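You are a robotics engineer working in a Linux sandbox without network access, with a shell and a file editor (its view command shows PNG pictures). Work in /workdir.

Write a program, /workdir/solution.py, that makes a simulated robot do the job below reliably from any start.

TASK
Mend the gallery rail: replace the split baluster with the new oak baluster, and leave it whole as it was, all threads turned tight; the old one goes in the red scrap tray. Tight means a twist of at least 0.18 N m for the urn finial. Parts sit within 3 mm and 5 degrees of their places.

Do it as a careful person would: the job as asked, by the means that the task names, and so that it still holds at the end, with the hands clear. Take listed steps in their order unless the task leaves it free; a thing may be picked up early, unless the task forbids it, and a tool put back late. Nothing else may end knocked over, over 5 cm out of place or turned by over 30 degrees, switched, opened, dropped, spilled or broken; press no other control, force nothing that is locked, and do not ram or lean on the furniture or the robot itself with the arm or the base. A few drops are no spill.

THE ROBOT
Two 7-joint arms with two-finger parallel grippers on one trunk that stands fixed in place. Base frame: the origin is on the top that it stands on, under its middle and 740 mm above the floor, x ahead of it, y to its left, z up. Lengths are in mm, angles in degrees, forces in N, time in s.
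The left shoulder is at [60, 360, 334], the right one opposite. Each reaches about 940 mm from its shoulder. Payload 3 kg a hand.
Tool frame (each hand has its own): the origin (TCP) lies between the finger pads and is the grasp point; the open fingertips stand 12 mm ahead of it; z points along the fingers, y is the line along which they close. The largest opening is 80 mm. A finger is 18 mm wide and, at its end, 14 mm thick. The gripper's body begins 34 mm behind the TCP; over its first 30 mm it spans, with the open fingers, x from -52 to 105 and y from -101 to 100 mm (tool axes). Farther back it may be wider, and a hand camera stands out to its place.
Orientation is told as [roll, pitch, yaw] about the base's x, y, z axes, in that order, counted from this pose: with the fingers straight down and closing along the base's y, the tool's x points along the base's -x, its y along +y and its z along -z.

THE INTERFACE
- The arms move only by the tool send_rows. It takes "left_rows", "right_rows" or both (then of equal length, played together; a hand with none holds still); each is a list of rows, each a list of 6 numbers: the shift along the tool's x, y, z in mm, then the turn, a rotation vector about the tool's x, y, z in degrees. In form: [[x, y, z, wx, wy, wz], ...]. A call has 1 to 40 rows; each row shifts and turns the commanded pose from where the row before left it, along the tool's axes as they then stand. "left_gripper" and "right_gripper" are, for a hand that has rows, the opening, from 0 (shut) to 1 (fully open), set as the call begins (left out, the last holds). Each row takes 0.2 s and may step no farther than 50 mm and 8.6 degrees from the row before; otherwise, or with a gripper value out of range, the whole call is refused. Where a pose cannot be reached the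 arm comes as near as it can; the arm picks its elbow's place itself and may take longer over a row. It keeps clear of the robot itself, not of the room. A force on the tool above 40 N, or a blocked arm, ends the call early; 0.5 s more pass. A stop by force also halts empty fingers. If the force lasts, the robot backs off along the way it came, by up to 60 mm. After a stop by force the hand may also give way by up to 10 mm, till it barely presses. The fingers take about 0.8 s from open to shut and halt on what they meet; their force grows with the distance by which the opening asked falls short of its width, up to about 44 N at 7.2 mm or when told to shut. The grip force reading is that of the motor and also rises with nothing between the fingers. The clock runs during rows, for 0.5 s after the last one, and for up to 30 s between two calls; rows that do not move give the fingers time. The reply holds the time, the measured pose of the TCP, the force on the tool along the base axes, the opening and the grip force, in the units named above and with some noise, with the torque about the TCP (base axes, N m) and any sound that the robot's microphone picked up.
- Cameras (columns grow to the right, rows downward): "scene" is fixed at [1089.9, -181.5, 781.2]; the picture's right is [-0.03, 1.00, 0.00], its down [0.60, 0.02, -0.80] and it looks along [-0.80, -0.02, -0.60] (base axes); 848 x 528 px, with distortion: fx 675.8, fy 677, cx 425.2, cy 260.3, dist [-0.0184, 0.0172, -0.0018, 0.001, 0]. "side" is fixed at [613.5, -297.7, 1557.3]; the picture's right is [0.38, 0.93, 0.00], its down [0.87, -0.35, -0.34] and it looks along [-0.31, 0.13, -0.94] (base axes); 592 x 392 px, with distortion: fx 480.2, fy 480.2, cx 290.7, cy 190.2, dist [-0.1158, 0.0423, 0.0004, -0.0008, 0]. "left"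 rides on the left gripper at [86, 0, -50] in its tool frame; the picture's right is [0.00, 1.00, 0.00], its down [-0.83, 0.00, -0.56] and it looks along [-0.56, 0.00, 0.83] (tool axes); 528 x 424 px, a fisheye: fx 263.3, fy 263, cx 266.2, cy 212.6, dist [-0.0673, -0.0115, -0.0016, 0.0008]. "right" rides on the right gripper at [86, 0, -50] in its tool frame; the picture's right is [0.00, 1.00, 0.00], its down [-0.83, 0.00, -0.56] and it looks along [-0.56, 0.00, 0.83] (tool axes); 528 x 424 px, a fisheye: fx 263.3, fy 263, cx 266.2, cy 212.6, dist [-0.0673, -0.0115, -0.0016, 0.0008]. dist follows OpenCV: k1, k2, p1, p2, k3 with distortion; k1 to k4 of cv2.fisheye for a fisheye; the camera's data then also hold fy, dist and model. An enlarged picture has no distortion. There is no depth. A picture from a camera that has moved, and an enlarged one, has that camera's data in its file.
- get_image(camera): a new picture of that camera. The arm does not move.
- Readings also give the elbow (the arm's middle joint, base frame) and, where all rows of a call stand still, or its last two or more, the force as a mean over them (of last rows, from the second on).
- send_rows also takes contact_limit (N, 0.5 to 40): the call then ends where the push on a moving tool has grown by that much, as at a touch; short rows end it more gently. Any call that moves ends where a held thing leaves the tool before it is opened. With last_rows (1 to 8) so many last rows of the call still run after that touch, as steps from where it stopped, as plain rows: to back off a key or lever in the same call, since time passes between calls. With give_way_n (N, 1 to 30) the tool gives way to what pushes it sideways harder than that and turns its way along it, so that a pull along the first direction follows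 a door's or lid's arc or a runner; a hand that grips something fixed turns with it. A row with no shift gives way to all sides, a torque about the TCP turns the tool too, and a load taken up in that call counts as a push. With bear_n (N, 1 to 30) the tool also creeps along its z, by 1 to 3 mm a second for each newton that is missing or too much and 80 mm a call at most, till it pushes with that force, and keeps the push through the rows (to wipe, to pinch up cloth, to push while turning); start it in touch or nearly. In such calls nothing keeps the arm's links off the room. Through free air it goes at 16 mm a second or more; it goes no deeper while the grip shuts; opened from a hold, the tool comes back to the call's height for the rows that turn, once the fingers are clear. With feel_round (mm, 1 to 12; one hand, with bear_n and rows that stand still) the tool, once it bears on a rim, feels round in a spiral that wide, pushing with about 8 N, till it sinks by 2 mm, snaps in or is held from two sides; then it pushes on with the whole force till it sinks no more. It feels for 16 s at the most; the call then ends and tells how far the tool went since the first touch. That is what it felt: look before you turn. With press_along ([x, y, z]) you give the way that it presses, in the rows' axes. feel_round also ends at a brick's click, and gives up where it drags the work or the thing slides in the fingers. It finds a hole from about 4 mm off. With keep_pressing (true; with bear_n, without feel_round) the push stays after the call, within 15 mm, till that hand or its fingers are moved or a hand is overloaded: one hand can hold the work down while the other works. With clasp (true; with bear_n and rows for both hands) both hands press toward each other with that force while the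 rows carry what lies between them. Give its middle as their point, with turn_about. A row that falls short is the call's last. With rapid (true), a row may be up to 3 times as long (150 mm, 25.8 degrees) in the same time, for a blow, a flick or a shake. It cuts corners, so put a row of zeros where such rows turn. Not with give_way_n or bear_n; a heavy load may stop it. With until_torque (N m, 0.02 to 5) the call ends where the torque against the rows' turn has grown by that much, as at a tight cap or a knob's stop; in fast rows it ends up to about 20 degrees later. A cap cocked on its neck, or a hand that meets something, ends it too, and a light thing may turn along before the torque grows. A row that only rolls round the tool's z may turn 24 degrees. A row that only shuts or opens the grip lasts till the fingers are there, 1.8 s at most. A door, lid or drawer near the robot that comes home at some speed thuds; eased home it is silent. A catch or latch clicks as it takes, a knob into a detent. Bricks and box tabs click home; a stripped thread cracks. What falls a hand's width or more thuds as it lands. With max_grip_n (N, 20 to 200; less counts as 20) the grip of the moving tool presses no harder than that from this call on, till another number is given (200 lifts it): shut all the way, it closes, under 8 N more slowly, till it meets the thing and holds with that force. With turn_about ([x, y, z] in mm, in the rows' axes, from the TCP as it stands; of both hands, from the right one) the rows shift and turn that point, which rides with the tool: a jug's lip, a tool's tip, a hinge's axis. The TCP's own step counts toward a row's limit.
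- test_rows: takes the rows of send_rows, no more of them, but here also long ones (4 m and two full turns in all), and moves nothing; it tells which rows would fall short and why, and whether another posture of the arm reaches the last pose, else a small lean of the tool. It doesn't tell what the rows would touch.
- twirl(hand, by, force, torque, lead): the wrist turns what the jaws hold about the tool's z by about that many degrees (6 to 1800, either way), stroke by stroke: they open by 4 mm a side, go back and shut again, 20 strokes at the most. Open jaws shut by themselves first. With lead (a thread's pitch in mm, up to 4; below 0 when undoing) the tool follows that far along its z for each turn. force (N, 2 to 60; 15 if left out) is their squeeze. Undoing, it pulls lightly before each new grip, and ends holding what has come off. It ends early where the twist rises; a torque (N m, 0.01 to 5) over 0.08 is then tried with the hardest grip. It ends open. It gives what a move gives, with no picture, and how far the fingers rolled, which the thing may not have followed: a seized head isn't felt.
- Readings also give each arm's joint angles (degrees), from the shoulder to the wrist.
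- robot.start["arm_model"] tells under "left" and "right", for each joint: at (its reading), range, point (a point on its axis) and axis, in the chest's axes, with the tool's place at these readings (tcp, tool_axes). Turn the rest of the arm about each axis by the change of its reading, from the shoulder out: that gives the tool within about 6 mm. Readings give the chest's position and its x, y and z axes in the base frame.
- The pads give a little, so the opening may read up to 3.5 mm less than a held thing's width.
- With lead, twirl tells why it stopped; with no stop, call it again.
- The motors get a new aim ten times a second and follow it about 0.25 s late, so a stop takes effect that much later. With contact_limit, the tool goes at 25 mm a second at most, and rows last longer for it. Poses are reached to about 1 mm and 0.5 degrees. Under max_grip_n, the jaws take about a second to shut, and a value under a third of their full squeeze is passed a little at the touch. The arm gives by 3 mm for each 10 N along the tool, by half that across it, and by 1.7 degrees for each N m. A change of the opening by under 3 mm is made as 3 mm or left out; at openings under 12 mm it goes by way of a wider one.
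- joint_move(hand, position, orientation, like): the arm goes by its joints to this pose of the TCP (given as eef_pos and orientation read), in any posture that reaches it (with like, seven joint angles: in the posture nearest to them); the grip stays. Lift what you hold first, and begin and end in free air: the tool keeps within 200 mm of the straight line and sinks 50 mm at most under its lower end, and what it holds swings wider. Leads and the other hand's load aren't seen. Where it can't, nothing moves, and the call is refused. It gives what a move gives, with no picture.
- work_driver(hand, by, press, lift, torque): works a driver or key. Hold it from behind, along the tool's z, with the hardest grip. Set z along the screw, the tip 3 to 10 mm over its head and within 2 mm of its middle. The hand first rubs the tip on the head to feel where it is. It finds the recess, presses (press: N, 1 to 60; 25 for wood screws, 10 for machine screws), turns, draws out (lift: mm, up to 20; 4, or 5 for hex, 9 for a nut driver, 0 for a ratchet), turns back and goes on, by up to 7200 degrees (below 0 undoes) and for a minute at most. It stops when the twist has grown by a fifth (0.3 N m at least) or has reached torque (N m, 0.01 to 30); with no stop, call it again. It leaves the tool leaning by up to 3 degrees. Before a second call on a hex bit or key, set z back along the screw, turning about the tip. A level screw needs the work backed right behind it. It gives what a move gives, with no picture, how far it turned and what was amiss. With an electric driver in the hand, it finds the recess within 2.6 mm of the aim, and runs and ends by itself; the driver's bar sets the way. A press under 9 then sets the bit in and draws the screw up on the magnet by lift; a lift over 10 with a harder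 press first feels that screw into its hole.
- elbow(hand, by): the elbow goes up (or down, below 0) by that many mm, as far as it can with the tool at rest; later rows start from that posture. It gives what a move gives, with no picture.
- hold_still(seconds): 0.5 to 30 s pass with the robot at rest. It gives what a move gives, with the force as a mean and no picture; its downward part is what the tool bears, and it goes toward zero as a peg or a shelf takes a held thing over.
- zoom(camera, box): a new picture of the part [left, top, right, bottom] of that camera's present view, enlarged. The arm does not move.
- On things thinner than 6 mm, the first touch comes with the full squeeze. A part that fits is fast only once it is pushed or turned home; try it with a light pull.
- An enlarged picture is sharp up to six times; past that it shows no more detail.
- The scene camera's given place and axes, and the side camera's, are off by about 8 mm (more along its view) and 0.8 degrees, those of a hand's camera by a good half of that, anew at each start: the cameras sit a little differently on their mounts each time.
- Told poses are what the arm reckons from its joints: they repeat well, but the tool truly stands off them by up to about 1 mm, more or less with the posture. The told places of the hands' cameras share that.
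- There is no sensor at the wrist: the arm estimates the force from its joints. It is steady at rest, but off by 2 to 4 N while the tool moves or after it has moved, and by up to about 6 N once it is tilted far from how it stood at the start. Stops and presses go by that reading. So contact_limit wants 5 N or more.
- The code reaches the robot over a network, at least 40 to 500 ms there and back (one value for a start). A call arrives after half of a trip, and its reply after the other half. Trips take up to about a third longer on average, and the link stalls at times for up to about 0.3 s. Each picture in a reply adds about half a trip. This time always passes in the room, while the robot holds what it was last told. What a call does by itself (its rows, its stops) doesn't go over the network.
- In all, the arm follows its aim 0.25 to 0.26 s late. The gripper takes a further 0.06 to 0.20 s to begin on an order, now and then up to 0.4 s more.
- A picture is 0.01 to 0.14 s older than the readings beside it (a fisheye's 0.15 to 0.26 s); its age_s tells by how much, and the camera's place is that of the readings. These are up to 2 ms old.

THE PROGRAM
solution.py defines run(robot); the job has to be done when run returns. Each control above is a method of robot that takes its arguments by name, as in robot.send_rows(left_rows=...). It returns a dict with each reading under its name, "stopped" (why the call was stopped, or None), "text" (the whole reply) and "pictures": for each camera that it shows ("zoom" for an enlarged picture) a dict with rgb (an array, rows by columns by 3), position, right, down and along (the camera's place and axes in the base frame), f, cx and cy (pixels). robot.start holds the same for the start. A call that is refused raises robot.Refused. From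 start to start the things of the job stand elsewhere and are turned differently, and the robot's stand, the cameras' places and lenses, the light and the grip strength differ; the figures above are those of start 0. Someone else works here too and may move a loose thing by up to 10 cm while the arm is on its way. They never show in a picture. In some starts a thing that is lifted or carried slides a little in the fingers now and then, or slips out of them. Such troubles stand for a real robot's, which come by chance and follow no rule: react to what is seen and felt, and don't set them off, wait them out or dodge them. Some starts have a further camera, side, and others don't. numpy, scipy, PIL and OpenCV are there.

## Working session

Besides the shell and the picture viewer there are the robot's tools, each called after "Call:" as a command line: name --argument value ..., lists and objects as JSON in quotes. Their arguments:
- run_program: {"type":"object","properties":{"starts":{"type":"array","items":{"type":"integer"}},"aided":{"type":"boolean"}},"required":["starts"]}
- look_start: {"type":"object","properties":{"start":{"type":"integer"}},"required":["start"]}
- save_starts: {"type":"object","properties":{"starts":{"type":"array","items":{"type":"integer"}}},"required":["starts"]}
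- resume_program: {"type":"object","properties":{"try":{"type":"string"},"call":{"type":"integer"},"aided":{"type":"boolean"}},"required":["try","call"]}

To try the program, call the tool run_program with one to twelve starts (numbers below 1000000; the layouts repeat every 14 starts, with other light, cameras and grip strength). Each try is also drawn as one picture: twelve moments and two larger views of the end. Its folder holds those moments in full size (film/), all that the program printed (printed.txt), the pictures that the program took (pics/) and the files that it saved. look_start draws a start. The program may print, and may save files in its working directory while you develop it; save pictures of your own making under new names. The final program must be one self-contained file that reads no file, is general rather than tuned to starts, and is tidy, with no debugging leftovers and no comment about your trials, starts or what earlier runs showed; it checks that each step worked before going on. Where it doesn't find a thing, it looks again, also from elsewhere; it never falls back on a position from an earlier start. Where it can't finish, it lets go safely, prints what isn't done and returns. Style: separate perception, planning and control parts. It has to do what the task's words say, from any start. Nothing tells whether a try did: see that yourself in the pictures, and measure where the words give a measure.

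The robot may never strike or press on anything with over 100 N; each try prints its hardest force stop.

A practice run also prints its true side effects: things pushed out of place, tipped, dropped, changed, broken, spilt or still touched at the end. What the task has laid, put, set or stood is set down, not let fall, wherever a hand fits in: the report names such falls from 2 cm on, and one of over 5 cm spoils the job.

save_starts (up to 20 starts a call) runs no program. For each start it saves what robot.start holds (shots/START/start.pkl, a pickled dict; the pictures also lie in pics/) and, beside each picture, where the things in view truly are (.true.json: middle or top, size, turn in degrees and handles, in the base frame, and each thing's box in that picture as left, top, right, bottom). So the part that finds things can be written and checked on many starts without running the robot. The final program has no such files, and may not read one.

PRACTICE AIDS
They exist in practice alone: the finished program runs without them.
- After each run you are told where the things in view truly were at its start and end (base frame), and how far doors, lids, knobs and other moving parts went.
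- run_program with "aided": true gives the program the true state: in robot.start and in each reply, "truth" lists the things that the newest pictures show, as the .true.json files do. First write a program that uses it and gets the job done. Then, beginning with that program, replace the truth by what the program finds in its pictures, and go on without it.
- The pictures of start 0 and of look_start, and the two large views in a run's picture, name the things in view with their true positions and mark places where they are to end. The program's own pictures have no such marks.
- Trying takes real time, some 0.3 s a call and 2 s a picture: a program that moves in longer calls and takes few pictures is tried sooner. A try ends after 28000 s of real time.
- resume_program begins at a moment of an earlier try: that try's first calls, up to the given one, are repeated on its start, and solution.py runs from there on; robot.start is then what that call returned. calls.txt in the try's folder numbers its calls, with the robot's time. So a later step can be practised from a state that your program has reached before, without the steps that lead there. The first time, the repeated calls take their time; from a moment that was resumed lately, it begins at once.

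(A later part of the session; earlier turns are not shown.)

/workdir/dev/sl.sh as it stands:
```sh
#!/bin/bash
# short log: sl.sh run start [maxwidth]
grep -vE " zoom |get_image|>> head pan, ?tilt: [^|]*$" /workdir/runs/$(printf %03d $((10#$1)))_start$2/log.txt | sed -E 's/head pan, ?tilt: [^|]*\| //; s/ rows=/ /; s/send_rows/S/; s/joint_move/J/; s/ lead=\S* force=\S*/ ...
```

```bash
cd /workdir; sed -n 915,952p runs/026_start17/log.txt | cut -c1-330; echo ......; sed -n 1190,1204p runs/026_start17/log.txt | cut -c1-330; echo .....; sed -n 1455,1470p runs/026_start17/log.txt | cut -c1-330; echo ....; sed -n 1650,1690p runs/026_start17/log.txt | cut -c1-300
```

```text
#668 901s joint_move l  t=966.7 p=[241.1,-176.9,240.6] o=[-1.3,0.6,-160.8] F=[0.9,-0.1,-1.9] M=[-0.05,0.32,-0.17] w=34.2/29.9 q=[38,12,34,120,-9,52,-83] dq=1
#669 901s joint_move l  t=968.1 p=[172.6,-277.1,249.1] o=[0.2,0.1,-148.8] F=[-0.3,0.5,0.2] M=[-0.07,0.24,-0.11] w=34.2/29.6 q=[51,25,33,102,-16,58,-59] dq=1
#670 901s send_rows l rows=1:[0.0, 0.0, 0.0, 0.0, 0.0, 0.0] t=968.9 p=[172.6,-276.8,249.3] o=[0.2,0.0,-148.8] F=[-0.5,0.5,0.2] M=[-0.07,0.23,-0.11] w=34.2/30.2
#671 902s get_image l 
     TRUTH urnfinia[173,-277,247]/68/0
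   fit147 sight d=[-0.09 -0.63  0.78 -0.15  0.76  0.  ] at=[ 173.16 -276.74  219.3 ] yaw=61.19 m=0.71 n=226 sd=[0.22 0.05 0.17 0.15 0.24 0.49]
#672 902s zoom l box=[186, 231, 339, 384]
   fit148 sight d=[ 0.62  0.28 -0.77  0.13 -0.7  -0.05] at=[ 173.48 -276.78  220.07] yaw=61.24 m=0.76 n=322 sd=[0.11 0.03 0.08 0.07 0.13 0.47]
   HELD finial change [ 0.37 -0.1   0.19 -0.02  0.16 -0.05] vs nominal [ 0.72  0.3  -0.77 -0.08  0.09 -0.04] at [ 173.48 -276.78  220.07]
#673 903s get_image l 
   fit149 sight d=[ 1.24 -0.78 -0.03  0.12 -0.03  0.09] at=[ 169.67 -108.13   -0.16] yaw=91.25 m=0.70 n=428 sd=[0.19 0.17 0.27 0.07 0.1  0.07]
#674 904s zoom l box=[3, 25, 198, 220]
#675 904s zoom l box=[148, 51, 353, 256]
   fit150 sight d=[-0.65 -0.06 -0.22 -0.27 -0.1  -0.08] at=[ 169.74 -108.78   -0.38] yaw=91.17 m=0.77 n=891 sd=[0.1  0.08 0.16 0.04 0.06 0.03]
#676 905s zoom l box=[229, 185, 299, 255]
   fit151 stud_foot d=[-0.25 -0.02 -0.    0.   -0.    0.  ] at=[ 172.68 -276.86  181.75] yaw=91.17 m=0.66 n=84 sd=[0.03 0.04 0.02 0.02 0.02 0.01]
#677 905s test_rows l rows=9:[0.0, 0.0, 34.1, 0.0, 0.0, -32.0]
#678 905s test_rows l rows=6:[0.0, 0.0, 34.1, 0.0, 0.0, 20.0]
#679 905s send_rows l rows=2:[-0.6, -0.2, 25.4, 0.2, 0.0, 0.0] t=971.9 p=[171.3,-276.9,224.2] o=[0.2,0.0,-148.8] F=[-1.0,-0.7,0.0] M=[0.04,0.0,-0.04] w=34.2/30.1
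#680 906s send_rows l rows=3:[0.2, 0.2, 0.1, 0.1, 0.0, 0.0] t=973.1 p=[171.6,-277.0,224.1] o=[-0.3,-0.1,-148.9] F=[-1.4,-1.9,-0.8] M=[0.05,-0.01,0.0] w=34.2/30.0
#681 906s send_rows l rows=3:[0.1, 0.1, 0.1, -0.2, 0.0, -0.0] t=974.3 p=[171.7,-276.9,224.1] o=[0.1,0.0,-148.9] F=[-0.9,0.2,0.3] M=[-0.09,0.15,-0.01] w=34.2/29.9
#682 907s send_rows l rows=6:[0.0, 0.0, 11.0, 0.0, 0.0, 0.0] contact_limit=6 t=976.0 p=[172.4,-276.5,217.2] o=[0.0,-0.1,-148.9] F=[-0.5,-1.8,2.4] M=[0.2,0.03,0.04] w=34.2/30.0
     >> stopped in row 5 (left hand): the force on the tool changed by as much as was asked; the commanded pose now lies on the row's line, as far along as the tool got
#683 908s send_rows l rows=1:[0.0, 0.0, 0.0, 0.0, 0.0, 12.0] t=976.9 p=[172.4,-276.5,217.2] o=[-0.1,-0.1,-160.7] F=[-1.8,-0.2,0.2] M=[0.11,-0.14,-0.08] w=34.2/30.0
#684 908s send_rows l rows=3:[0.0, 0.0, 0.0, 0.0, 0.0, -36.0] gripper=0.6 t=978.2 p=[171.5,-277.1,217.3] o=[0.0,0.2,-124.6] F=[-2.4,-0.5,0.5] M=[0.01,-0.26,-0.06] w=48.3/0.1
#685 909s twirl l by=36.0 lead=1.0 force=40 torque=0.3 t=980.7 p=[172.7,-276.8,217.1] o=[0.0,0.2,-124.7] F=[-2.3,-1.1,0.0] M=[0.04,-0.19,-0.05] w=33.8/30.4
     >> fingers rolled: 0.0 | strokes: 0 | stopped: the arm has no room for the strokes
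#686 910s send_rows l rows=1:[0.0, 0.0, 0.0, 0.0, 0.0, 0.1] t=981.5 p=[172.6,-276.8,217.1] o=[0.0,0.2,-124.7] F=[-2.2,-1.2,0.1] M=[0.04,-0.18,-0.06] w=33.8/30.3
#687 910s send_rows l rows=1:[-0.0, 0.1, 5.1, -0.0, -0.2, 0.1] t=982.3 p=[172.7,-276.8,217.0] o=[0.0,-0.1,-125.0] F=[-2.1,2.9,10.1] M=[0.24,-0.12,-0.05] w=33.8/30.1
   TROUBLE the finial does not come tight
### 910s cpu=148 Setback: the finial does not come tight
#688 911s send_rows l rows=1:[0.0, 0.0, 0.0, 0.0, 0.0, 0.0] gripper=0.7 t=983.7 p=[172.7,-276.8,216.9] o=[-0.1,-0.2,-125.0] F=[-2.0,-0.9,0.4] M=[0.1,-0.08,-0.04] w=55.9/0.0
#689 911s send_rows l rows=2:[0.0, 0.0, 0.0, 0.0, 0.0, 24.0] t=984.8 p=[172.2,-277.1,212.2] o=[0.0,-0.1,-149.4] F=[-1.6,-0.1,0.4] M=[-0.04,-0.06,-0.05] w=55.9/0.1
#690 911s send_rows l rows=1:[0.3, 0.0, 0.1, -0.0, 0.1, -0.3] t=985.6 p=[172.2,-277.2,212.2] o=[-0.1,-0.2,-148.6] F=[-0.9,-0.3,1.1] M=[-0.02,0.01,-0.08] w=55.9/0.1
#691 912s send_rows l rows=8:[-0.8, -0.3, -36.0, 0.0, 0.0, 0.0] contact_limit=15 t=987.8 p=[171.8,-277.2,247.9] o=[0.0,-0.2,-148.6] F=[-0.7,0.3,-1.4] M=[0.02,-0.02,-0.11] w=55.9/0.1
=== SAVED 691 take-off-the-finial
### 912s cpu=148 Step: take off the finial
   PLAN top rail left scores -0.5 0.2 to [ 330. -350.    9.] yaw 90 cpu 5
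......
#895 1118s zoom l box=[229, 186, 299, 256]
   fit170 stud_foot d=[-0.12  0.04 -0.    0.   -0.    0.  ] at=[ 172.35 -277.23  181.32] yaw=91.14 m=0.65 n=83 sd=[0.03 0.04 0.02 0.02 0.02 0.01]
#896 1118s test_rows l rows=9:[0.0, 0.0, 33.6, 0.0, 0.0, -32.0]
#897 1118s test_rows l rows=6:[0.0, 0.0, 33.6, 0.0, 0.0, 20.0]
#898 1118s send_rows l rows=1:[-0.2, -0.0, 24.5, 0.1, -0.2, 0.0] t=1298.3 p=[172.1,-276.7,224.3] o=[0.1,-0.1,-148.8] F=[-1.3,0.0,0.5] M=[0.02,-0.1,-0.06] w=34.2/30.2
#899 1120s send_rows l rows=6:[0.0, 0.0, 11.0, 0.0, 0.0, 0.0] contact_limit=6 t=1300.0 p=[172.3,-276.4,217.5] o=[-0.1,-0.1,-148.8] F=[-1.3,0.0,1.4] M=[0.05,-0.04,0.01] w=34.2/30.0
     >> stopped in row 5 (left hand): the force on the tool changed by as much as was asked; the commanded pose now lies on the row's line, as far along as the tool got
#900 1121s send_rows l rows=1:[0.0, 0.0, 0.0, 0.0, 0.0, 12.0] t=1300.8 p=[172.3,-276.4,217.4] o=[-0.1,-0.1,-160.7] F=[-2.3,0.8,2.4] M=[-0.09,-0.15,0.13] w=34.2/30.0
#901 1122s send_rows l rows=3:[0.0, 0.0, 0.0, 0.0, 0.0, -36.0] gripper=0.6 t=1302.5 p=[172.4,-276.6,217.3] o=[-0.2,-0.1,-124.5] F=[-0.8,0.3,-0.4] M=[-0.06,-0.04,-0.05] w=48.3/0.1
#902 1124s twirl l by=36.0 lead=1.0 force=40 torque=0.3 t=1304.9 p=[172.3,-276.6,217.5] o=[-0.1,-0.1,-125.0] F=[-2.2,-1.2,-0.6] M=[0.08,-0.19,0.05] w=34.2/29.8
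     >> fingers rolled: 0.0 | strokes: 0 | stopped: the arm has no room for the strokes
#903 1124s send_rows l rows=1:[0.0, 0.0, 0.0, 0.0, 0.0, -0.1] t=1305.8 p=[172.3,-276.6,217.5] o=[-0.1,-0.1,-125.0] F=[-2.1,-1.0,-0.5] M=[0.07,-0.2,0.05] w=34.2/29.6
#904 1125s send_rows l rows=1:[-0.5, 0.4, 5.5, -0.1, 0.1, -0.1] t=1306.6 p=[172.4,-276.7,217.5] o=[-0.1,-0.1,-124.6] F=[-3.4,6.1,10.0] M=[0.16,-0.11,0.05] w=34.2/30.3
   TROUBLE the finial does not come tight
### 1125s cpu=176 Setback: the finial does not come tight
.....
   fit189 stud_foot d=[ 0.01  0.11 -0.    0.   -0.    0.  ] at=[ 172.6  -277.32  181.86] yaw=91.12 m=0.64 n=83 sd=[0.03 0.04 0.02 0.02 0.02 0.01]
#1118 1307s test_rows l rows=9:[0.0, 0.0, 33.0, 0.0, 0.0, -32.0]
#1119 1307s test_rows l rows=6:[0.0, 0.0, 33.0, 0.0, 0.0, 20.0]
#1120 1307s send_rows l rows=1:[-0.3, 0.1, 24.4, 0.1, -0.3, -0.0] t=1624.6 p=[172.0,-277.7,224.7] o=[0.1,-0.2,-149.0] F=[-3.8,-0.5,-0.4] M=[0.04,-0.28,-0.01] w=34.2/29.9
#1121 1307s send_rows l rows=3:[-0.0, -0.1, 0.2, 0.0, 0.1, -0.0] t=1625.8 p=[171.6,-276.9,223.7] o=[0.0,0.3,-148.9] F=[-0.9,-1.6,0.2] M=[0.05,-0.07,-0.03] w=34.2/30.1
#1122 1308s send_rows l rows=3:[-0.0, 0.3, -0.3, 0.0, -0.2, 0.0] t=1627.0 p=[171.7,-277.3,224.1] o=[0.0,-0.2,-148.7] F=[-0.1,0.9,-1.4] M=[-0.21,0.06,-0.09] w=34.2/30.3
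#1123 1309s send_rows l rows=6:[0.0, 0.0, 11.0, 0.0, 0.0, 0.0] contact_limit=6 t=1628.7 p=[172.2,-277.1,217.6] o=[-0.1,-0.3,-148.7] F=[-0.9,0.7,2.0] M=[0.1,-0.04,-0.01] w=34.2/29.8
     >> stopped in row 5 (left hand): the force on the tool changed by as much as was asked; the commanded pose now lies on the row's line, as far along as the tool got
#1124 1309s send_rows l rows=1:[0.0, 0.0, 0.0, 0.0, 0.0, 12.0] t=1629.5 p=[172.1,-277.1,217.6] o=[-0.2,-0.3,-161.0] F=[1.0,3.3,1.9] M=[-0.04,-0.02,0.03] w=34.2/30.3
#1125 1310s send_rows l rows=3:[0.0, 0.0, 0.0, 0.0, 0.0, -36.0] gripper=0.6 t=1630.9 p=[171.8,-277.1,218.0] o=[-0.2,0.0,-124.7] F=[-1.9,-2.7,-1.4] M=[0.4,-0.23,0.01] w=48.3/0.1
#1126 1311s twirl l by=36.0 lead=1.0 force=40 torque=0.3 t=1633.3 p=[172.1,-277.3,218.0] o=[-0.3,-0.1,-125.0] F=[-1.3,-3.0,-0.6] M=[0.39,-0.08,0.02] w=34.2/30.1
     >> fingers rolled: 0.0 | strokes: 0 | stopped: the arm has no room for the strokes
#1127 1312s send_rows l rows=1:[0.0, 0.0, 0.0, 0.0, 0.0, -0.1] t=1634.2 p=[172.1,-277.3,218.0] o=[-0.3,0.0,-125.0] F=[-1.3,-2.7,-0.3] M=[0.41,-0.04,0.01] w=34.2/29.8
#1128 1312s send_rows l rows=1:[0.3, 0.5, 6.0, -0.3, 0.0, -0.0] t=1635.0 p=[172.1,-277.4,218.0] o=[-0.4,-0.1,-125.0] F=[-3.5,5.3,11.9] M=[0.5,-0.01,0.0] w=34.2/30.0
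   TROUBLE the finial does not come tight
### 1312s cpu=203 Setback: the finial does not come tight
....
#1298 1474s send_rows l rows=3:[0.0, 0.0, 0.0, 0.0, 0.0, -36.0] gripper=0.0 t=1909.1 p=[174.1,-277.0,219.0] o=[0.0,-0.5,-125.4] F=[-1.4,-1.4,1.1] M=[0.2,-0.07,-0.44] w=33.8/30.2
#1299 1475s send_rows l rows=4:[0.0, 0.0, 0.0, 0.0, 0.0, 36.0] gripper=0.6 t=1910.7 p=[174.1,-276.6,218.8] o=[0.3,-0.4,-160.9] F=[-2.4,-0.4,-1.1] M=[-0.07,-0.17,-0.05] w=47.9/0.1
#1300 1477s send_rows l rows=3:[0.0, 0.0, 0.0, 0.0, 0.0, -36.0] gripper=0.0 t=1912.3 p=[174.2,-276.7,218.8] o=[0.1,-0.4,-125.4] F=[-0.7,-0.2,1.9] M=[0.09,-0.14,-0.38] w=33.8/29.3
#1301 1477s send_rows l rows=4:[0.0, 0.0, 0.0, 0.0, 0.0, 36.0] gripper=0.6 t=1913.9 p=[174.1,-276.6,218.0] o=[0.3,-0.2,-161.1] F=[-2.1,-2.1,-1.4] M=[0.11,-0.14,-0.02] w=47.9/0.2
#1302 1479s send_rows l rows=3:[0.0, 0.0, 0.0, 0.0, 0.0, -36.0] gripper=0.0 t=1915.5 p=[174.4,-277.1,218.7] o=[0.0,-0.4,-125.2] F=[-0.9,-0.7,2.4] M=[0.04,-0.2,-0.5] w=33.8/29.3
#1303 1480s send_rows l rows=4:[0.0, 0.0, 0.0, 0.0, 0.0, 36.0] gripper=0.6 t=1917.1 p=[174.0,-276.4,218.3] o=[0.4,-0.3,-160.9] F=[-2.2,-0.7,-0.7] M=[0.0,-0.14,0.01] w=47.9/0.2
#1304 1482s send_rows l rows=3:[0.0, 0.0, 0.0, 0.0, 0.0, -36.0] gripper=0.0 t=1919.0 p=[175.1,-277.7,219.1] o=[0.0,-0.7,-125.3] F=[0.3,-2.7,1.2] M=[0.15,0.02,-0.4] w=33.8/30.2
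#1305 1482s send_rows l rows=4:[0.0, 0.0, 0.0, 0.0, 0.0, 36.0] gripper=0.6 t=1920.5 p=[174.3,-276.6,218.3] o=[0.5,-0.6,-161.0] F=[-0.1,1.0,-0.6] M=[-0.25,0.09,-0.09] w=47.9/0.1
#1306 1484s send_rows l rows=3:[0.0, 0.0, 0.0, 0.0, 0.0, -36.0] gripper=0.0 t=1922.2 p=[174.1,-277.8,219.1] o=[0.2,-0.6,-125.5] F=[0.3,-4.3,0.4] M=[0.06,-0.16,-0.42] w=33.8/29.8
#1307 1485s send_rows l rows=4:[0.0, 0.0, 0.0, 0.0, 0.0, 36.0] gripper=0.6 t=1924.2 p=[174.2,-276.9,218.5] o=[0.1,-0.5,-160.8] F=[-2.0,-1.4,-0.6] M=[0.19,-0.04,0.02] w=47.9/0.0
#1308 1487s send_rows l rows=3:[0.0, 0.0, 0.0, 0.0, 0.0, -36.0] gripper=0.0 t=1925.8 p=[174.9,-277.9,219.2] o=[0.2,-0.5,-125.9] F=[-0.1,-3.6,0.2] M=[0.1,-0.06,-0.56] w=33.8/29.9
#1309 1488s send_rows l rows=4:[0.0, 0.0, 0.0, 0.0, 0.0, 36.0] gripper=0.6 t=1927.5 p=[174.3,-277.1,218.1] o=[0.2,-0.3,-161.1] F=[-1.4,0.3,-0.7] M=[-0.06,-0.09,0.03] w=47.9/0.1
#1310 1490s send_rows l rows=3:[0.0, 0.0, 0.0, 0.0, 0.0, -36.0] gripper=0.0 t=1929.7 p=[172.0,-277.6,218.6] o=[0.1,-0.4,-125.0] F=[-2.5,-1.0,-0.5] M=[-0.08,-0.01,-0.03] w=0.0/20.6
     >> stopped in row 3 (left hand): the held thing left the tool; the commanded pose is now the measured one
   TROUBLE the left hand was stopped: stopped in row 3 (left hand): the held thing left the tool; the commanded pose is now the measured one
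### 1490s cpu=221 Setback: the left hand was stopped: stopped in row 3 (left hand): the held thing left the tool; the commanded pose is now the measured one
#1311 1491s send_rows l rows=1:[0.0, 0.0, 0.0, 0.0, 0.0, 0.0] gripper=0.6 t=1930.9 p=[173.1,-277.3,219.0] o=[0.1,-0.4,-125.0] F=[-0.5,-0.4,-1.2] M=[-0.04,-0.01,-0.04] w=48.3/0.0
#1312 1491s send_rows l rows=2:[0.0, 0.0, 0.0, 0.0, 0.0, 23.2] t=1931.9 p=[172.9,-277.4,218.7] o=[0.1,-0.4,-148.3] F=[0.6,-1.7,-1.4] M=[0.19,0.04,0.11] w=48.3/0.1
#1313 1492s send_rows l rows=1:[-0.5, -0.2, 0.1, 0.0, -0.1, 0.6] t=1932.7 p=[172.9,-277.4,218.9] o=[0.1,-0.4,-148.5] F=[-0.2,-1.3,-0.4] M=[0.17,-0.03,0.04] w=48.3/0.0
#1314 1492s send_rows l rows=6:[2.0, 0.2, -31.0, 0.0, 0.0, 0.0] contact_limit=15 t=1934.6 p=[174.2,-275.9,250.4] o=[0.1,-0.4,-148.5] F=[-0.3,-0.1,-0.6] M=[0.02,0.04,-0.06] w=48.3/0.0
=== SAVED 1314 take-off-the-finial
### 1492s cpu=221 Step: take off the finial
   PLAN top rail left scores -0.4 -0.2 to [ 360. -310.    9.] yaw 90 cpu 6
   PLAN finial left scores -0.9 5.8 to [350.  90.  28.] yaw 0 cpu 12
#1315 1516s send_rows l rows=1:[0.0, 0.0, 0.0, 0.0, 0.0, 0.0] gripper=0.7 t=1954.7 p=[174.2,-275.9,250.1] o=[0.1,-0.4,-148.5] F=[-0.4,-0.1,-0.7] M=[0.03,0.03,-0.05] w=56.2/0.1
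#1316 1516s joint_move l  t=1955.6 p=[174.0,-275.7,292.4] o=[0.1,-0.4,-148.5] F=[-1.2,-1.1,-2.4] M=[0.02,-0.06,-0.05] w=56.2/0.1 q=[60,20,22,99,-8,62,-64] dq=0
#1317 1516s send_rows l rows=1:[0.0, 0.0, 0.0, 0.0, 0.0, 0.0] t=1956.5 p=[174.0,-275.8,292.1] o=[0.1,-0.4,-148.5] F=[-1.1,-1.2,-2.4] M=[0.02,-0.05,-0.04] w=56.2/0.1
#1318 1517s get_image l 
     TRUTH galleryb[171,-89,95]/96/0 oakbalus[182,-201,90]/95/0 oakbalus[177,-145,90]/95/0 oakbalus[172,-90,90]/96/0 oakbalus[166,-34,90]/-84/0 oakbalus[161,22,90]/96/0 mortised[171,-90,157]/95/0 moldedto[172,-90,173]/96/0 urnfinia[188,-257,215]/33/0
   fit194 sight d=[-4.38 -5.8   0.34  0.03 -0.05  2.27] at=[ 175.59 -113.9    -2.72] yaw=93.25 m=0.15 n=665 sd=[0.51 0.45 0.63 0.12 0.13 0.13]
   TROUBLE the gallery base is not where it was
### 1517s cpu=241 Setback: the gallery base is not where it was
=== SAVED 1318 find-the-gallery-base
### 1517s cpu=241 Step: find the gallery base
#1319 1519s joint_move l  t=1958.8 p=[177.2,-276.1,314.8] o=[0.4,-0.7,-162.9] F=[1.3,-1.5,-3.4] M=[0.08,0.18,-0.02] w=56.2/0.0 q=[58,19,24,97,-8,65,-78] dq=1
#1320 1519s joint_move l  t=1960.7 p=[192.0,-265.3,377.1] o=[0.4,0.0,150.0] F=[-1.4,-0.2,-0.8] M=[0.06,-0.03,0.0] w=56.2/0.1 q=[51,16,30,93,-8,73,-127] dq=3
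#1321 1520s joint_move l  t=1962.7 p=[202.6,-247.4,439.8] o=[0.2,0.3,103.3] F=[-1.4,-3.4,-2.8] M=[0.42,-0.05,-0.04] w=56.2/0.1 q=[48,13,33,88,-7,81,-176] dq=2
#1322 1520s send_rows l rows=1:[0.0, 0.0, 0.0, 0.0, 0.0, 0.0] t=1963.5 p=[202.5,-247.4,439.7] o=[0.2,0.2,103.4] F=[-1.5,-3.5,-2.7] M=[0.42,-0.06,-0.04] w=56.2/0.1
#1323 1521s get_image l 
#1324 1522s joint_move l  t=1965.9 p=[354.0,-120.6,439.2] o=[-0.2,0.2,121.5] F=[-3.0,-2.8,-0.7] M=[0.37,-0.3,-0.08] w=56.2/0.1 q=[34,0,24,103,0,77,-180] dq=8
#1325 1522s send_rows l rows=1:[0.0, 0.0, 0.0, 0.0, 0.0, 0.0] t=1967.5 p=[354.0,-120.6,439.2] o=[-0.2,0.2,121.5] F=[-3.0,-2.8,-0.8] M=[0.37,-0.29,-0.08] w=56.2/0.1
```

```bash
cd /workdir; grep -n "Step\|Setback" runs/026_start18/log.txt | cut -c1-200 | head -50; grep -n -A1 "twirl" runs/026_start18/log.txt | cut -c1-330 | tail -12
```

```text
1:### 0s cpu=1 Step: find the parts
157:### 92s cpu=20 Step: take off the finial
481:### 371s cpu=46 Step: take off the finial
636:### 589s cpu=77 Step: take off the top rail
773:### 660s cpu=91 Step: take off the sub rail
862:### 735s cpu=105 Step: scrap the split baluster
930:### 759s cpu=111 Setback: the left arm was stopped: stopped (left hand): the held thing left the tool; the commanded pose is now the measured one
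934:### 760s cpu=111 Step: find the split baluster
988:### 775s cpu=115 Step: fit the new baluster
1115:### 817s cpu=123 Step: fit the sub rail
1228:### 857s cpu=128 Step: fit the top rail
1267:### 870s cpu=130 Setback: the top rail has left the fingers
1271:### 870s cpu=130 Step: find the top rail
1331:### 887s cpu=134 Step: fit the top rail
1456:### 922s cpu=138 Step: fit the finial
1552:### 949s cpu=147 Setback: the finial does not come tight
1562:### 951s cpu=147 Step: take off the finial
1576:### 971s cpu=163 Setback: the gallery base is not where it was
1578:### 971s cpu=163 Step: find the gallery base
1630:### 985s cpu=170 Step: take off the finial
1649:### 1016s cpu=191 Setback: the gallery base is not where it was
1651:### 1016s cpu=191 Step: find the gallery base
1705:### 1036s cpu=198 Step: take off the finial
1726:### 1068s cpu=218 Setback: the gallery base is not where it was
1728:### 1068s cpu=218 Step: find the gallery base
1788:### 1091s cpu=224 Step: take off the finial
1807:### 1121s cpu=243 Setback: the gallery base is not where it was
1809:### 1121s cpu=243 Step: find the gallery base
1865:### 1141s cpu=250 Step: take off the finial
1886:### 1168s cpu=268 Setback: the gallery base is not where it was
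1545:#735 948s twirl l by=42.0 lead=1.0 force=40 torque=0.3 t=1012.7 p=[55.8,-222.0,218.2] o=[-0.1,-0.2,-67.2] F=[2.6,-0.6,-1.1] M=[0.22,0.07,-0.12] w=34.3/33.0
1546-     >> head pan, tilt: [-2.7, 61.1] | fingers rolled: 0.0 | strokes: 0 | stopped: the arm has no room for the strokes
```

```bash
cd /workdir; for d in runs/02[0-6]_start*; do echo -n "$d: "; grep -A1 " twirl " $d/log.txt | grep -oE "twirl [lr] by=[0-9.]+|strokes: [0-9]+|stopped: .{0,40}" | paste -sd' ' | sed -E 's/twirl /\n/g' | sed 's/ *$//' | sort | uniq -c | awk 'NF>1{$1=$1; printf "[%s] ", $0}' ; echo; done | cut -c1-420
```

```text
runs/020_start0: 
runs/020_start2: 
runs/021_start1: 
runs/021_start10: 
runs/021_start11: 
runs/021_start12: 
runs/021_start13: 
runs/021_start3: 
runs/021_start4: 
runs/021_start5: 
runs/021_start6: 
runs/021_start7: 
runs/021_start8: 
runs/021_start9: 
runs/022_start0: [28 l by=150.0 strokes: 2] [2 l by=150.0 strokes: 3 stopped: the twist at the wrist rose to the torqu] [1 strokes: 3 strokes: 2 strokes: 2 strokes: 2 strokes: 2 strokes: 3 strokes: 2 strokes: 2 strokes: 2 strokes: 2 strokes: 2 strokes: 3 strokes: 2 strokes: 2 strokes: 2 stopped: it has come off its thread and is still strokes: 2 strokes: 2 strokes: 2 strokes: 2 strokes: 2 strokes: 2 strokes: 2 stroke
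runs/022_start7: [14 l by=150.0 strokes: 2] [1 l by=150.0 strokes: 3 stopped: the twist at the wrist rose to the torqu] [14 r by=150.0 strokes: 2] [1 r by=150.0 strokes: 3 stopped: the twist at the wrist rose to the torqu] [1 strokes: 2 strokes: 2 strokes: 2 strokes: 2 strokes: 2 strokes: 2 strokes: 2 strokes: 2 strokes: 2 strokes: 2 strokes: 2 strokes: 2 strokes: 2 strokes: 2 strokes: 2 stopped: it has come off its 
runs/023_start10: 
runs/023_start12: [28 l by=150.0 strokes: 2] [2 l by=150.0 strokes: 3 stopped: the twist at the wrist rose to the torqu] [1 strokes: 2 strokes: 2 strokes: 2 strokes: 2 strokes: 2 strokes: 2 strokes: 2 strokes: 2 strokes: 2 strokes: 2 strokes: 2 strokes: 2 strokes: 2 strokes: 2 strokes: 2 stopped: it has come off its thread and is still strokes: 2 strokes: 2 strokes: 2 strokes: 2 strokes: 2 strokes: 2 strokes: 2 strok
runs/023_start13: [1 strokes: 2 strokes: 2 strokes: 2 strokes: 2 strokes: 2 strokes: 2 strokes: 2 strokes: 2 strokes: 2 strokes: 2 strokes: 2 strokes: 2 strokes: 2 strokes: 2 strokes: 2 strokes: 2 strokes: 2 strokes: 2 strokes: 2 strokes: 2 strokes: 2 strokes: 2 strokes: 2 strokes: 2 strokes: 2 strokes: 2 strokes: 2 strokes: 2 strokes: 2 strokes: 2 strokes: 2 strokes: 2 strokes: 2 strokes: 2 strokes: 2 strokes: 2 str
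runs/023_start3: [1 strokes: 1 strokes: 1 strokes: 1 strokes: 1 strokes: 1 strokes: 1 strokes: 1 strokes: 1 strokes: 1 strokes: 1 strokes: 1 strokes: 1 strokes: 1 strokes: 1 strokes: 1 strokes: 1 strokes: 1 strokes: 1 strokes: 1 strokes: 1 strokes: 1 strokes: 1 strokes: 1 strokes: 1 strokes: 1 strokes: 1 strokes: 1 strokes: 1 strokes: 1 strokes: 1 strokes: 1 strokes: 1 strokes: 1 strokes: 1 strokes: 1 strokes: 1 stro
runs/023_start5: [1 strokes: 2 strokes: 2 strokes: 2 strokes: 2 strokes: 2 strokes: 2 strokes: 2 strokes: 2 strokes: 2 strokes: 2 strokes: 2 strokes: 2 strokes: 2 strokes: 2 strokes: 2 strokes: 2 strokes: 2 strokes: 2 strokes: 2 strokes: 2 strokes: 2 strokes: 2 strokes: 2 strokes: 2 strokes: 2 strokes: 2 strokes: 2 strokes: 2 strokes: 2 strokes: 2 strokes: 2 strokes: 2 strokes: 2 strokes: 2 strokes: 2 strokes: 2 stro
runs/023_start8: [1 strokes: 2 strokes: 2 strokes: 2 strokes: 2 strokes: 2 strokes: 2 strokes: 2 strokes: 2 strokes: 2 strokes: 2 strokes: 2 strokes: 2 strokes: 2 strokes: 2 strokes: 2 stopped: it has come off its thread and is still strokes: 2 strokes: 2 strokes: 2 strokes: 2 strokes: 2 strokes: 2 strokes: 2 strokes: 2 strokes: 2 strokes: 2 strokes: 2 strokes: 2 strokes: 2 strokes: 2 strokes: 2 stopped: it has come 
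runs/023_start9: [1 strokes: 1 strokes: 1 strokes: 1 strokes: 1 strokes: 1 strokes: 1 strokes: 1 strokes: 1 strokes: 1 strokes: 1 strokes: 1 strokes: 1 strokes: 1 strokes: 1 strokes: 1 strokes: 1 strokes: 1 strokes: 1 strokes: 1 strokes: 1 strokes: 1 strokes: 1 strokes: 1 strokes: 1 strokes: 1 strokes: 1 strokes: 1 strokes: 1 strokes: 1 strokes: 1 strokes: 1 strokes: 1 strokes: 1 strokes: 1 strokes: 1 strokes: 1 stro
runs/024_start5: [6 l by=24 strokes: 1] [3 l by=24 strokes: 2 stopped: the twist at the wrist rose to the torqu] 
runs/025_start10: 
runs/025_start11: 
runs/025_start13: [1 l by=150.0 strokes: 0 stopped: the grip shut on nothing] [27 l by=78.0 strokes: 2] [1 l by=78.0 strokes: 3 stopped: the twist at the wrist rose to the torqu] 
runs/025_start3: 
runs/025_start5: 
runs/025_start8: [14 l by=150.0 strokes: 2] [1 l by=150.0 strokes: 3 stopped: the twist at the wrist rose to the torqu] 
runs/025_start9: 
runs/026_start16: [14 l by=150.0 strokes: 2] [1 l by=150.0 strokes: 2 stopped: the twist at the wrist rose to the torqu] [14 r by=150.0 strokes: 2] [1 r by=150.0 strokes: 2 stopped: the twist at the wrist rose to the torqu] 
runs/026_start17: [3 l by=36.0 strokes: 0 stopped: the arm has no room for the strokes] [23 l by=90.0 strokes: 2] [1 l by=90.0 strokes: 3 stopped: the twist at the wrist rose to the torqu] [14 r by=150.0 strokes: 2] [1 r by=150.0 strokes: 2 stopped: the twist at the wrist rose to the torqu] 
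runs/026_start18: [1 l by=42.0 strokes: 0 stopped: the arm has no room for the strokes] 
runs/026_start23: [14 l by=150.0 strokes: 2] [1 l by=150.0 strokes: 2 stopped: the twist at the wrist rose to the torqu] [35 l by=60.0 strokes: 2] [1 l by=60.0 strokes: 3 stopped: the twist at the wrist rose to the torqu] 
runs/026_start24: [14 l by=150.0 strokes: 2] [1 l by=150.0 strokes: 2 stopped: the twist at the wrist rose to the torqu] [35 l by=60.0 strokes: 2] [1 l by=60.0 strokes: 2 stopped: the twist at the wrist rose to the torqu] 
runs/026_start25: [14 l by=150.0 strokes: 2] [1 l by=150.0 strokes: 2 stopped: the twist at the wrist rose to the torqu] [14 r by=150.0 strokes: 2] [1 r by=150.0 strokes: 2 stopped: the twist at the wrist rose to the torqu] 
runs/026_start27: 
```

View /workdir/runs/026_start17/film.png

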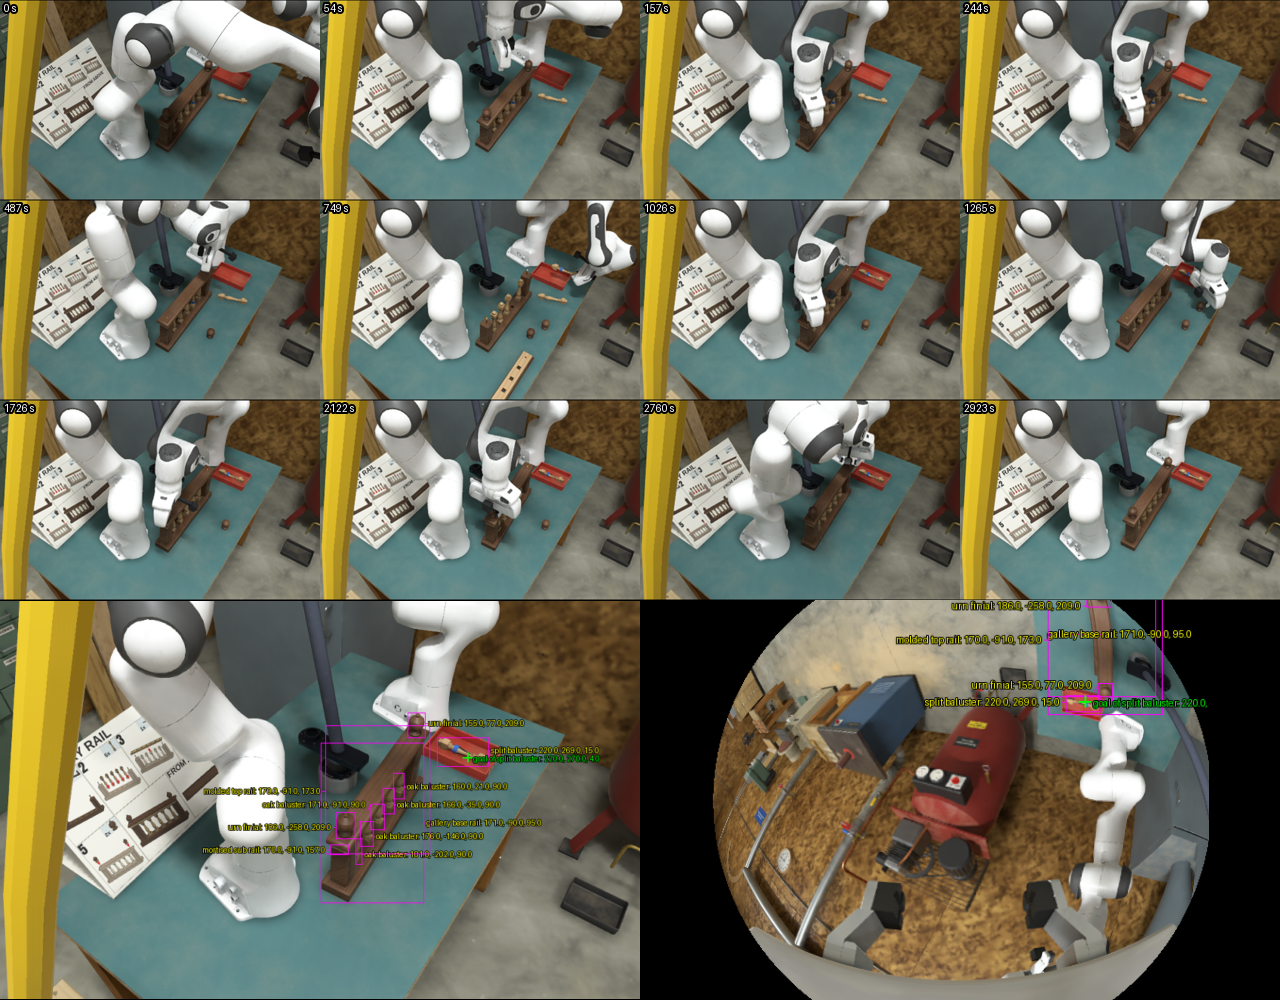

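```bash
cd /workdir; sed -n 1560,1577p runs/026_start18/log.txt | cut -c1-260; sed -n 1622,1650p runs/026_start18/log.txt | grep -v "head pan" | cut -c1-260
```

```text
     >> head pan, tilt: [-2.7, 61.1]
=== SAVED 741 take-off-the-finial
### 951s cpu=147 Step: take off the finial
   PLAN top rail right scores -0.8 0.1 to [250. 210.   9.] yaw 30 cpu 8
   PLAN finial left scores -1.1 6.2 to [ 320. -150.   28.] yaw 0 cpu 8
#742 969s joint_move l  t=1036.4 p=[54.9,-221.0,282.0] o=[0.2,0.1,-91.4] F=[3.7,-0.1,-0.8] M=[0.14,0.2,-0.16] w=56.2/0.0 q=[63,10,29,115,-6,57,3] dq=0
     >> head pan, tilt: [-2.7, 61.1]
#743 970s send_rows l rows=1:[0.0, 0.0, 0.0, 0.0, 0.0, 0.0] t=1037.2 p=[54.9,-221.2,281.7] o=[0.2,0.2,-91.4] F=[3.8,0.1,-1.0] M=[0.13,0.21,-0.16] w=56.2/0.1
     >> head pan, tilt: [-2.7, 61.1]
#744 970s get_image l 
     TRUTH urnfinia[56,-222,215]/76/0
   fit169 sight d=[-3.66  0.94  1.45 -0.17 -0.09  0.29] at=[140.17 -81.14   0.94] yaw=58.95 m=0.51 n=256 sd=[0.44 0.21 0.43 0.07 0.13 0.08]
#745 971s zoom l box=[222, 0, 432, 210]
#746 971s zoom l box=[199, 117, 354, 272]
   fit170 sight d=[-0.31 -0.8   0.14 -0.15 -0.07 -0.05] at=[140.7  -81.81   1.08] yaw=58.90 m=0.43 n=605 sd=[0.32 0.12 0.28 0.04 0.1  0.04]
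   TROUBLE the gallery base is not where it was
### 971s cpu=163 Setback: the gallery base is not where it was
=== SAVED 746 find-the-gallery-base
   fit180 find_gallery d=[-14.01  -0.68   1.96   0.03   0.17  -1.2 ] at=[173.58 -32.47   1.96] yaw=58.80 m=0.44 n=551 sd=[0.52 0.67 1.3  0.19 0.38 0.26]
   fit181 find_gallery d=[-7.93 -0.6  -3.06 -0.27  0.21 -1.37] at=[176.55 -27.17  -3.06] yaw=58.63 m=0.40 n=266 sd=[0.81 0.3  1.99 0.15 0.28 0.1 ]
   fit182 find_gallery d=[-12.83   1.73  -2.05  -0.18   0.39  -0.83] at=[172.09 -30.25  -2.05] yaw=59.17 m=0.42 n=608 sd=[0.86 0.94 1.46 0.25 0.27 0.25]
   fit183 find_gallery d=[-3.17  4.21 -1.62 -0.64  0.47 -1.21] at=[ 124.77 -110.64   -1.62] yaw=58.79 m=0.36 n=456 sd=[0.63 0.48 1.4  0.19 0.29 0.15]
   fit184 find_gallery d=[-21.89   4.     0.66  -0.1   -0.3   -1.48] at=[ 115.59 -126.96    0.66] yaw=58.52 m=0.46 n=565 sd=[0.55 0.63 1.23 0.19 0.36 0.24]
   fit185 find_gallery d=[ 8.88  3.33 -2.35 -0.25  0.52 -1.34] at=[ 131.55 -100.64   -2.35] yaw=58.66 m=0.46 n=249 sd=[1.01 0.27 1.47 0.13 0.3  0.08]
   fit186 find_gallery d=[-7.42  3.15  1.25 -0.03 -0.04 -1.44] at=[ 123.56 -114.85    1.25] yaw=58.56 m=0.37 n=591 sd=[0.67 0.83 1.28 0.24 0.32 0.28]
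=== SAVED 765 take-off-the-finial
### 985s cpu=170 Step: take off the finial
   PLAN top rail right scores -0.9 0.1 to [250. 210.   9.] yaw 30 cpu 10
   PLAN finial left scores -1.5 6.0 to [ 340. -150.   28.] yaw 0 cpu 9
#766 1011s joint_move l  t=1089.2 p=[196.8,-275.7,409.5] o=[-1.5,3.7,165.6] F=[2.2,0.0,-1.2] M=[0.09,0.03,-0.21] w=56.2/0.0 q=[55,18,28,85,-13,79,-109] dq=5
#767 1012s joint_move l  t=1090.7 p=[167.3,-202.2,364.4] o=[1.0,5.9,-167.5] F=[1.3,0.9,-1.8] M=[0.06,-0.08,-0.22] w=56.2/0.1 q=[57,3,24,111,-8,66,-83] dq=6
#768 1013s joint_move l  t=1092.6 p=[120.5,-210.1,316.9] o=[3.9,2.9,-122.4] F=[4.0,1.0,-0.6] M=[0.13,0.3,-0.23] w=56.2/0.1 q=[61,6,25,114,-8,61,-32] dq=3
#769 1013s joint_move l  t=1094.2 p=[57.0,-223.5,282.0] o=[-0.2,0.0,-91.1] F=[2.5,0.0,-0.3] M=[0.12,0.04,-0.17] w=56.2/0.0 q=[56,11,36,115,-7,57,4] dq=0
#770 1013s send_rows l rows=1:[0.0, 0.0, 0.0, 0.0, 0.0, 0.0] t=1095.0 p=[57.2,-223.5,282.3] o=[-0.2,-0.1,-91.3] F=[2.8,-0.2,-0.3] M=[0.13,0.07,-0.17] w=56.2/0.1
#771 1014s get_image l 
   fit187 sight d=[-3.01  2.48  0.9  -0.21 -0.07  0.29] at=[140.49 -80.87   0.9 ] yaw=58.93 m=0.49 n=253 sd=[0.44 0.22 0.45 0.07 0.12 0.08]
#772 1015s zoom l box=[221, 0, 433, 212]
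#773 1015s zoom l box=[197, 114, 350, 267]
   fit188 sight d=[ 0.4  -0.92  0.1  -0.2  -0.08 -0.05] at=[141.48 -81.     1.  ] yaw=58.88 m=0.44 n=602 sd=[0.27 0.12 0.26 0.04 0.08 0.03]
   TROUBLE the gallery base is not where it was
### 1016s cpu=191 Setback: the gallery base is not where it was
=== SAVED 773 find-the-gallery-base
```

```bash
cd /workdir; dev/sl.sh 26 16 230 | grep -B14 -A12 "TROUBLE" | head -60
```

```text
#280 571s J r p=[369.3,-295.1,186.8] o=[-2.8,11.7,88] F=[1.2,-2.5,-1.3] M=[0.41,0.17,-0.09] w=50.8/24.5 q=[45,-29,-33,167,-40,46,-43] dq=3
#281 572s J r p=[370,-400.2,95.3] o=[0,12.1,90.1] F=[2.9,0.1,-0.8] M=[0.01,0.46,-0.09] w=50.8/24.4 q=[31,-6,-43,168,-51,20,-54] dq=1
#282 573s S r 1:[0,0,0,0,0,0] p=[370.1,-400.1,95.5] o=[-0.1,12,90.1] F=[2.9,0.4,-0.9] M=[-0.02,0.47,-0.1] w=50.8/25.6
 TRUTH moldedto[370,-400,89]/90/1
 fit77 sight d=[ 0.03 0.27 0.15 -0.06 0.21 -0.01] at=[ 370.55 -400.57 79.4 ] yaw=90.23 m=0.92 n=156
 fit78 sight d=[ 0.1 0.21 -0.41 -0.05 -0.24 0.01] at=[ 370.33 -400.51 79.82] yaw=90.21 m=0.92 n=216
 HELD top rail change [ 0.18 0.58 -0.04 -0.21 0.07 0.01] vs nominal [ 0.49 -0.21 0.29 -0.02 -0.46 -0.09] at [ 370.33 -400.51 79.82]
#286 578s S r 2:[-7.9,0.3,33.9,-0,0.5,0.2] p=[369.2,-399.3,60.1] o=[0.1,12.5,89.8] F=[0.6,0.1,0.2] M=[0.11,0,-0.07] w=50.8/24.9
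#287 580s S r 8:[-8,0,36.1,0,0,0] cl=9 p=[370,-399.3,24.1] o=[0.1,12.5,89.8] F=[0.9,-0.7,-0.4] M=[0.14,0.06,-0.03] w=50.8/25.2
#288 581s S r 6:[-2.6,0,11.7,0,0,0] cl=6 p=[369.9,-399.4,20.7] o=[0.1,12.5,89.9] F=[0.6,0.4,0.2] M=[-0.17,-0.11,-0.03] w=50.8/25.0
 >> stopped in row 4 (right hand): touch
#289 582s S r 1:[0,0,0,0,0,0] p=[369.9,-399.4,20.7] o=[0.1,12.5,89.8] F=[0.7,-0.5,-1.2] M=[0.11,0.08,-0.05] w=50.8/24.8
#290 583s S r 10:[-1.9,0,8.8,0,0,0] cl=7 p=[370,-399.3,20.7] o=[0.1,12.6,89.8] F=[0.9,-0.7,-0.3] M=[0.22,0.11,-0.25] w=50.8/25.2
 >> stopped in row 3 (right hand): touch
 TROUBLE the top rail did not come to rest where it should
### 583s cpu=107 Setback: the top rail did not come to rest where it should
#291 586s S r 15:[16.4,0.3,-73.2,0.2,-0.1,-0.1] cl=15 p=[369.4,-399.4,96.4] o=[0.1,12.5,89.9] F=[0.6,0.9,-2.5] M=[-0.21,0.06,-0.26] w=50.8/25.0
=== SAVED 291 put-the-top-rail-aside
### 586s cpu=107 Step: put the top rail aside
#292 591s J r p=[369.5,-339.1,96] o=[-0.2,12.4,90] F=[0.9,-1.1,-1.2] M=[0.17,0.05,-0.27] w=50.8/25.3 q=[18,-5,-16,169,-41,21,-49] dq=1
#293 591s S r 1:[0,0,0,0,0,0] p=[369.5,-339.3,95.9] o=[-0.2,12.4,89.9] F=[0.4,-0.9,-1.4] M=[0.13,0.02,-0.25] w=50.8/25.0
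 TRUTH moldedto[369,-340,84]/90/0
 fit79 sight d=[-1.32 -0.52 5.78 0.1 0.16 0.05] at=[ 370.33 -339.61 74.4 ] yaw=90.10 m=0.92 n=161
 fit80 sight d=[ 0.11 0.13 -0.47 -0.03 -0.25 0. ] at=[ 370.18 -339.55 74.88] yaw=90.09 m=0.93 n=233
 HELD top rail change [-1.39 -0.39 5.17 0.09 -0.09 -0.04] vs nominal [-0.91 -0.6 5.46 0.07 -0.55 -0.14] at [ 370.18 -339.55 74.88]
#297 595s S r 2:[-6.1,0.2,29.2,-0.2,0.1,0] p=[368.8,-339.3,66.1] o=[0.1,12.7,90] F=[0.4,-0.5,0.1] M=[0.23,0.06,-0.1] w=50.8/25.1
#298 597s S r 8:[-8,-0,36.1,0,0,0] cl=9 p=[369.4,-339.5,28.8] o=[0.2,12.7,90.1] F=[1.3,-1.4,0.4] M=[0.21,0.07,0] w=50.8/25.0
```

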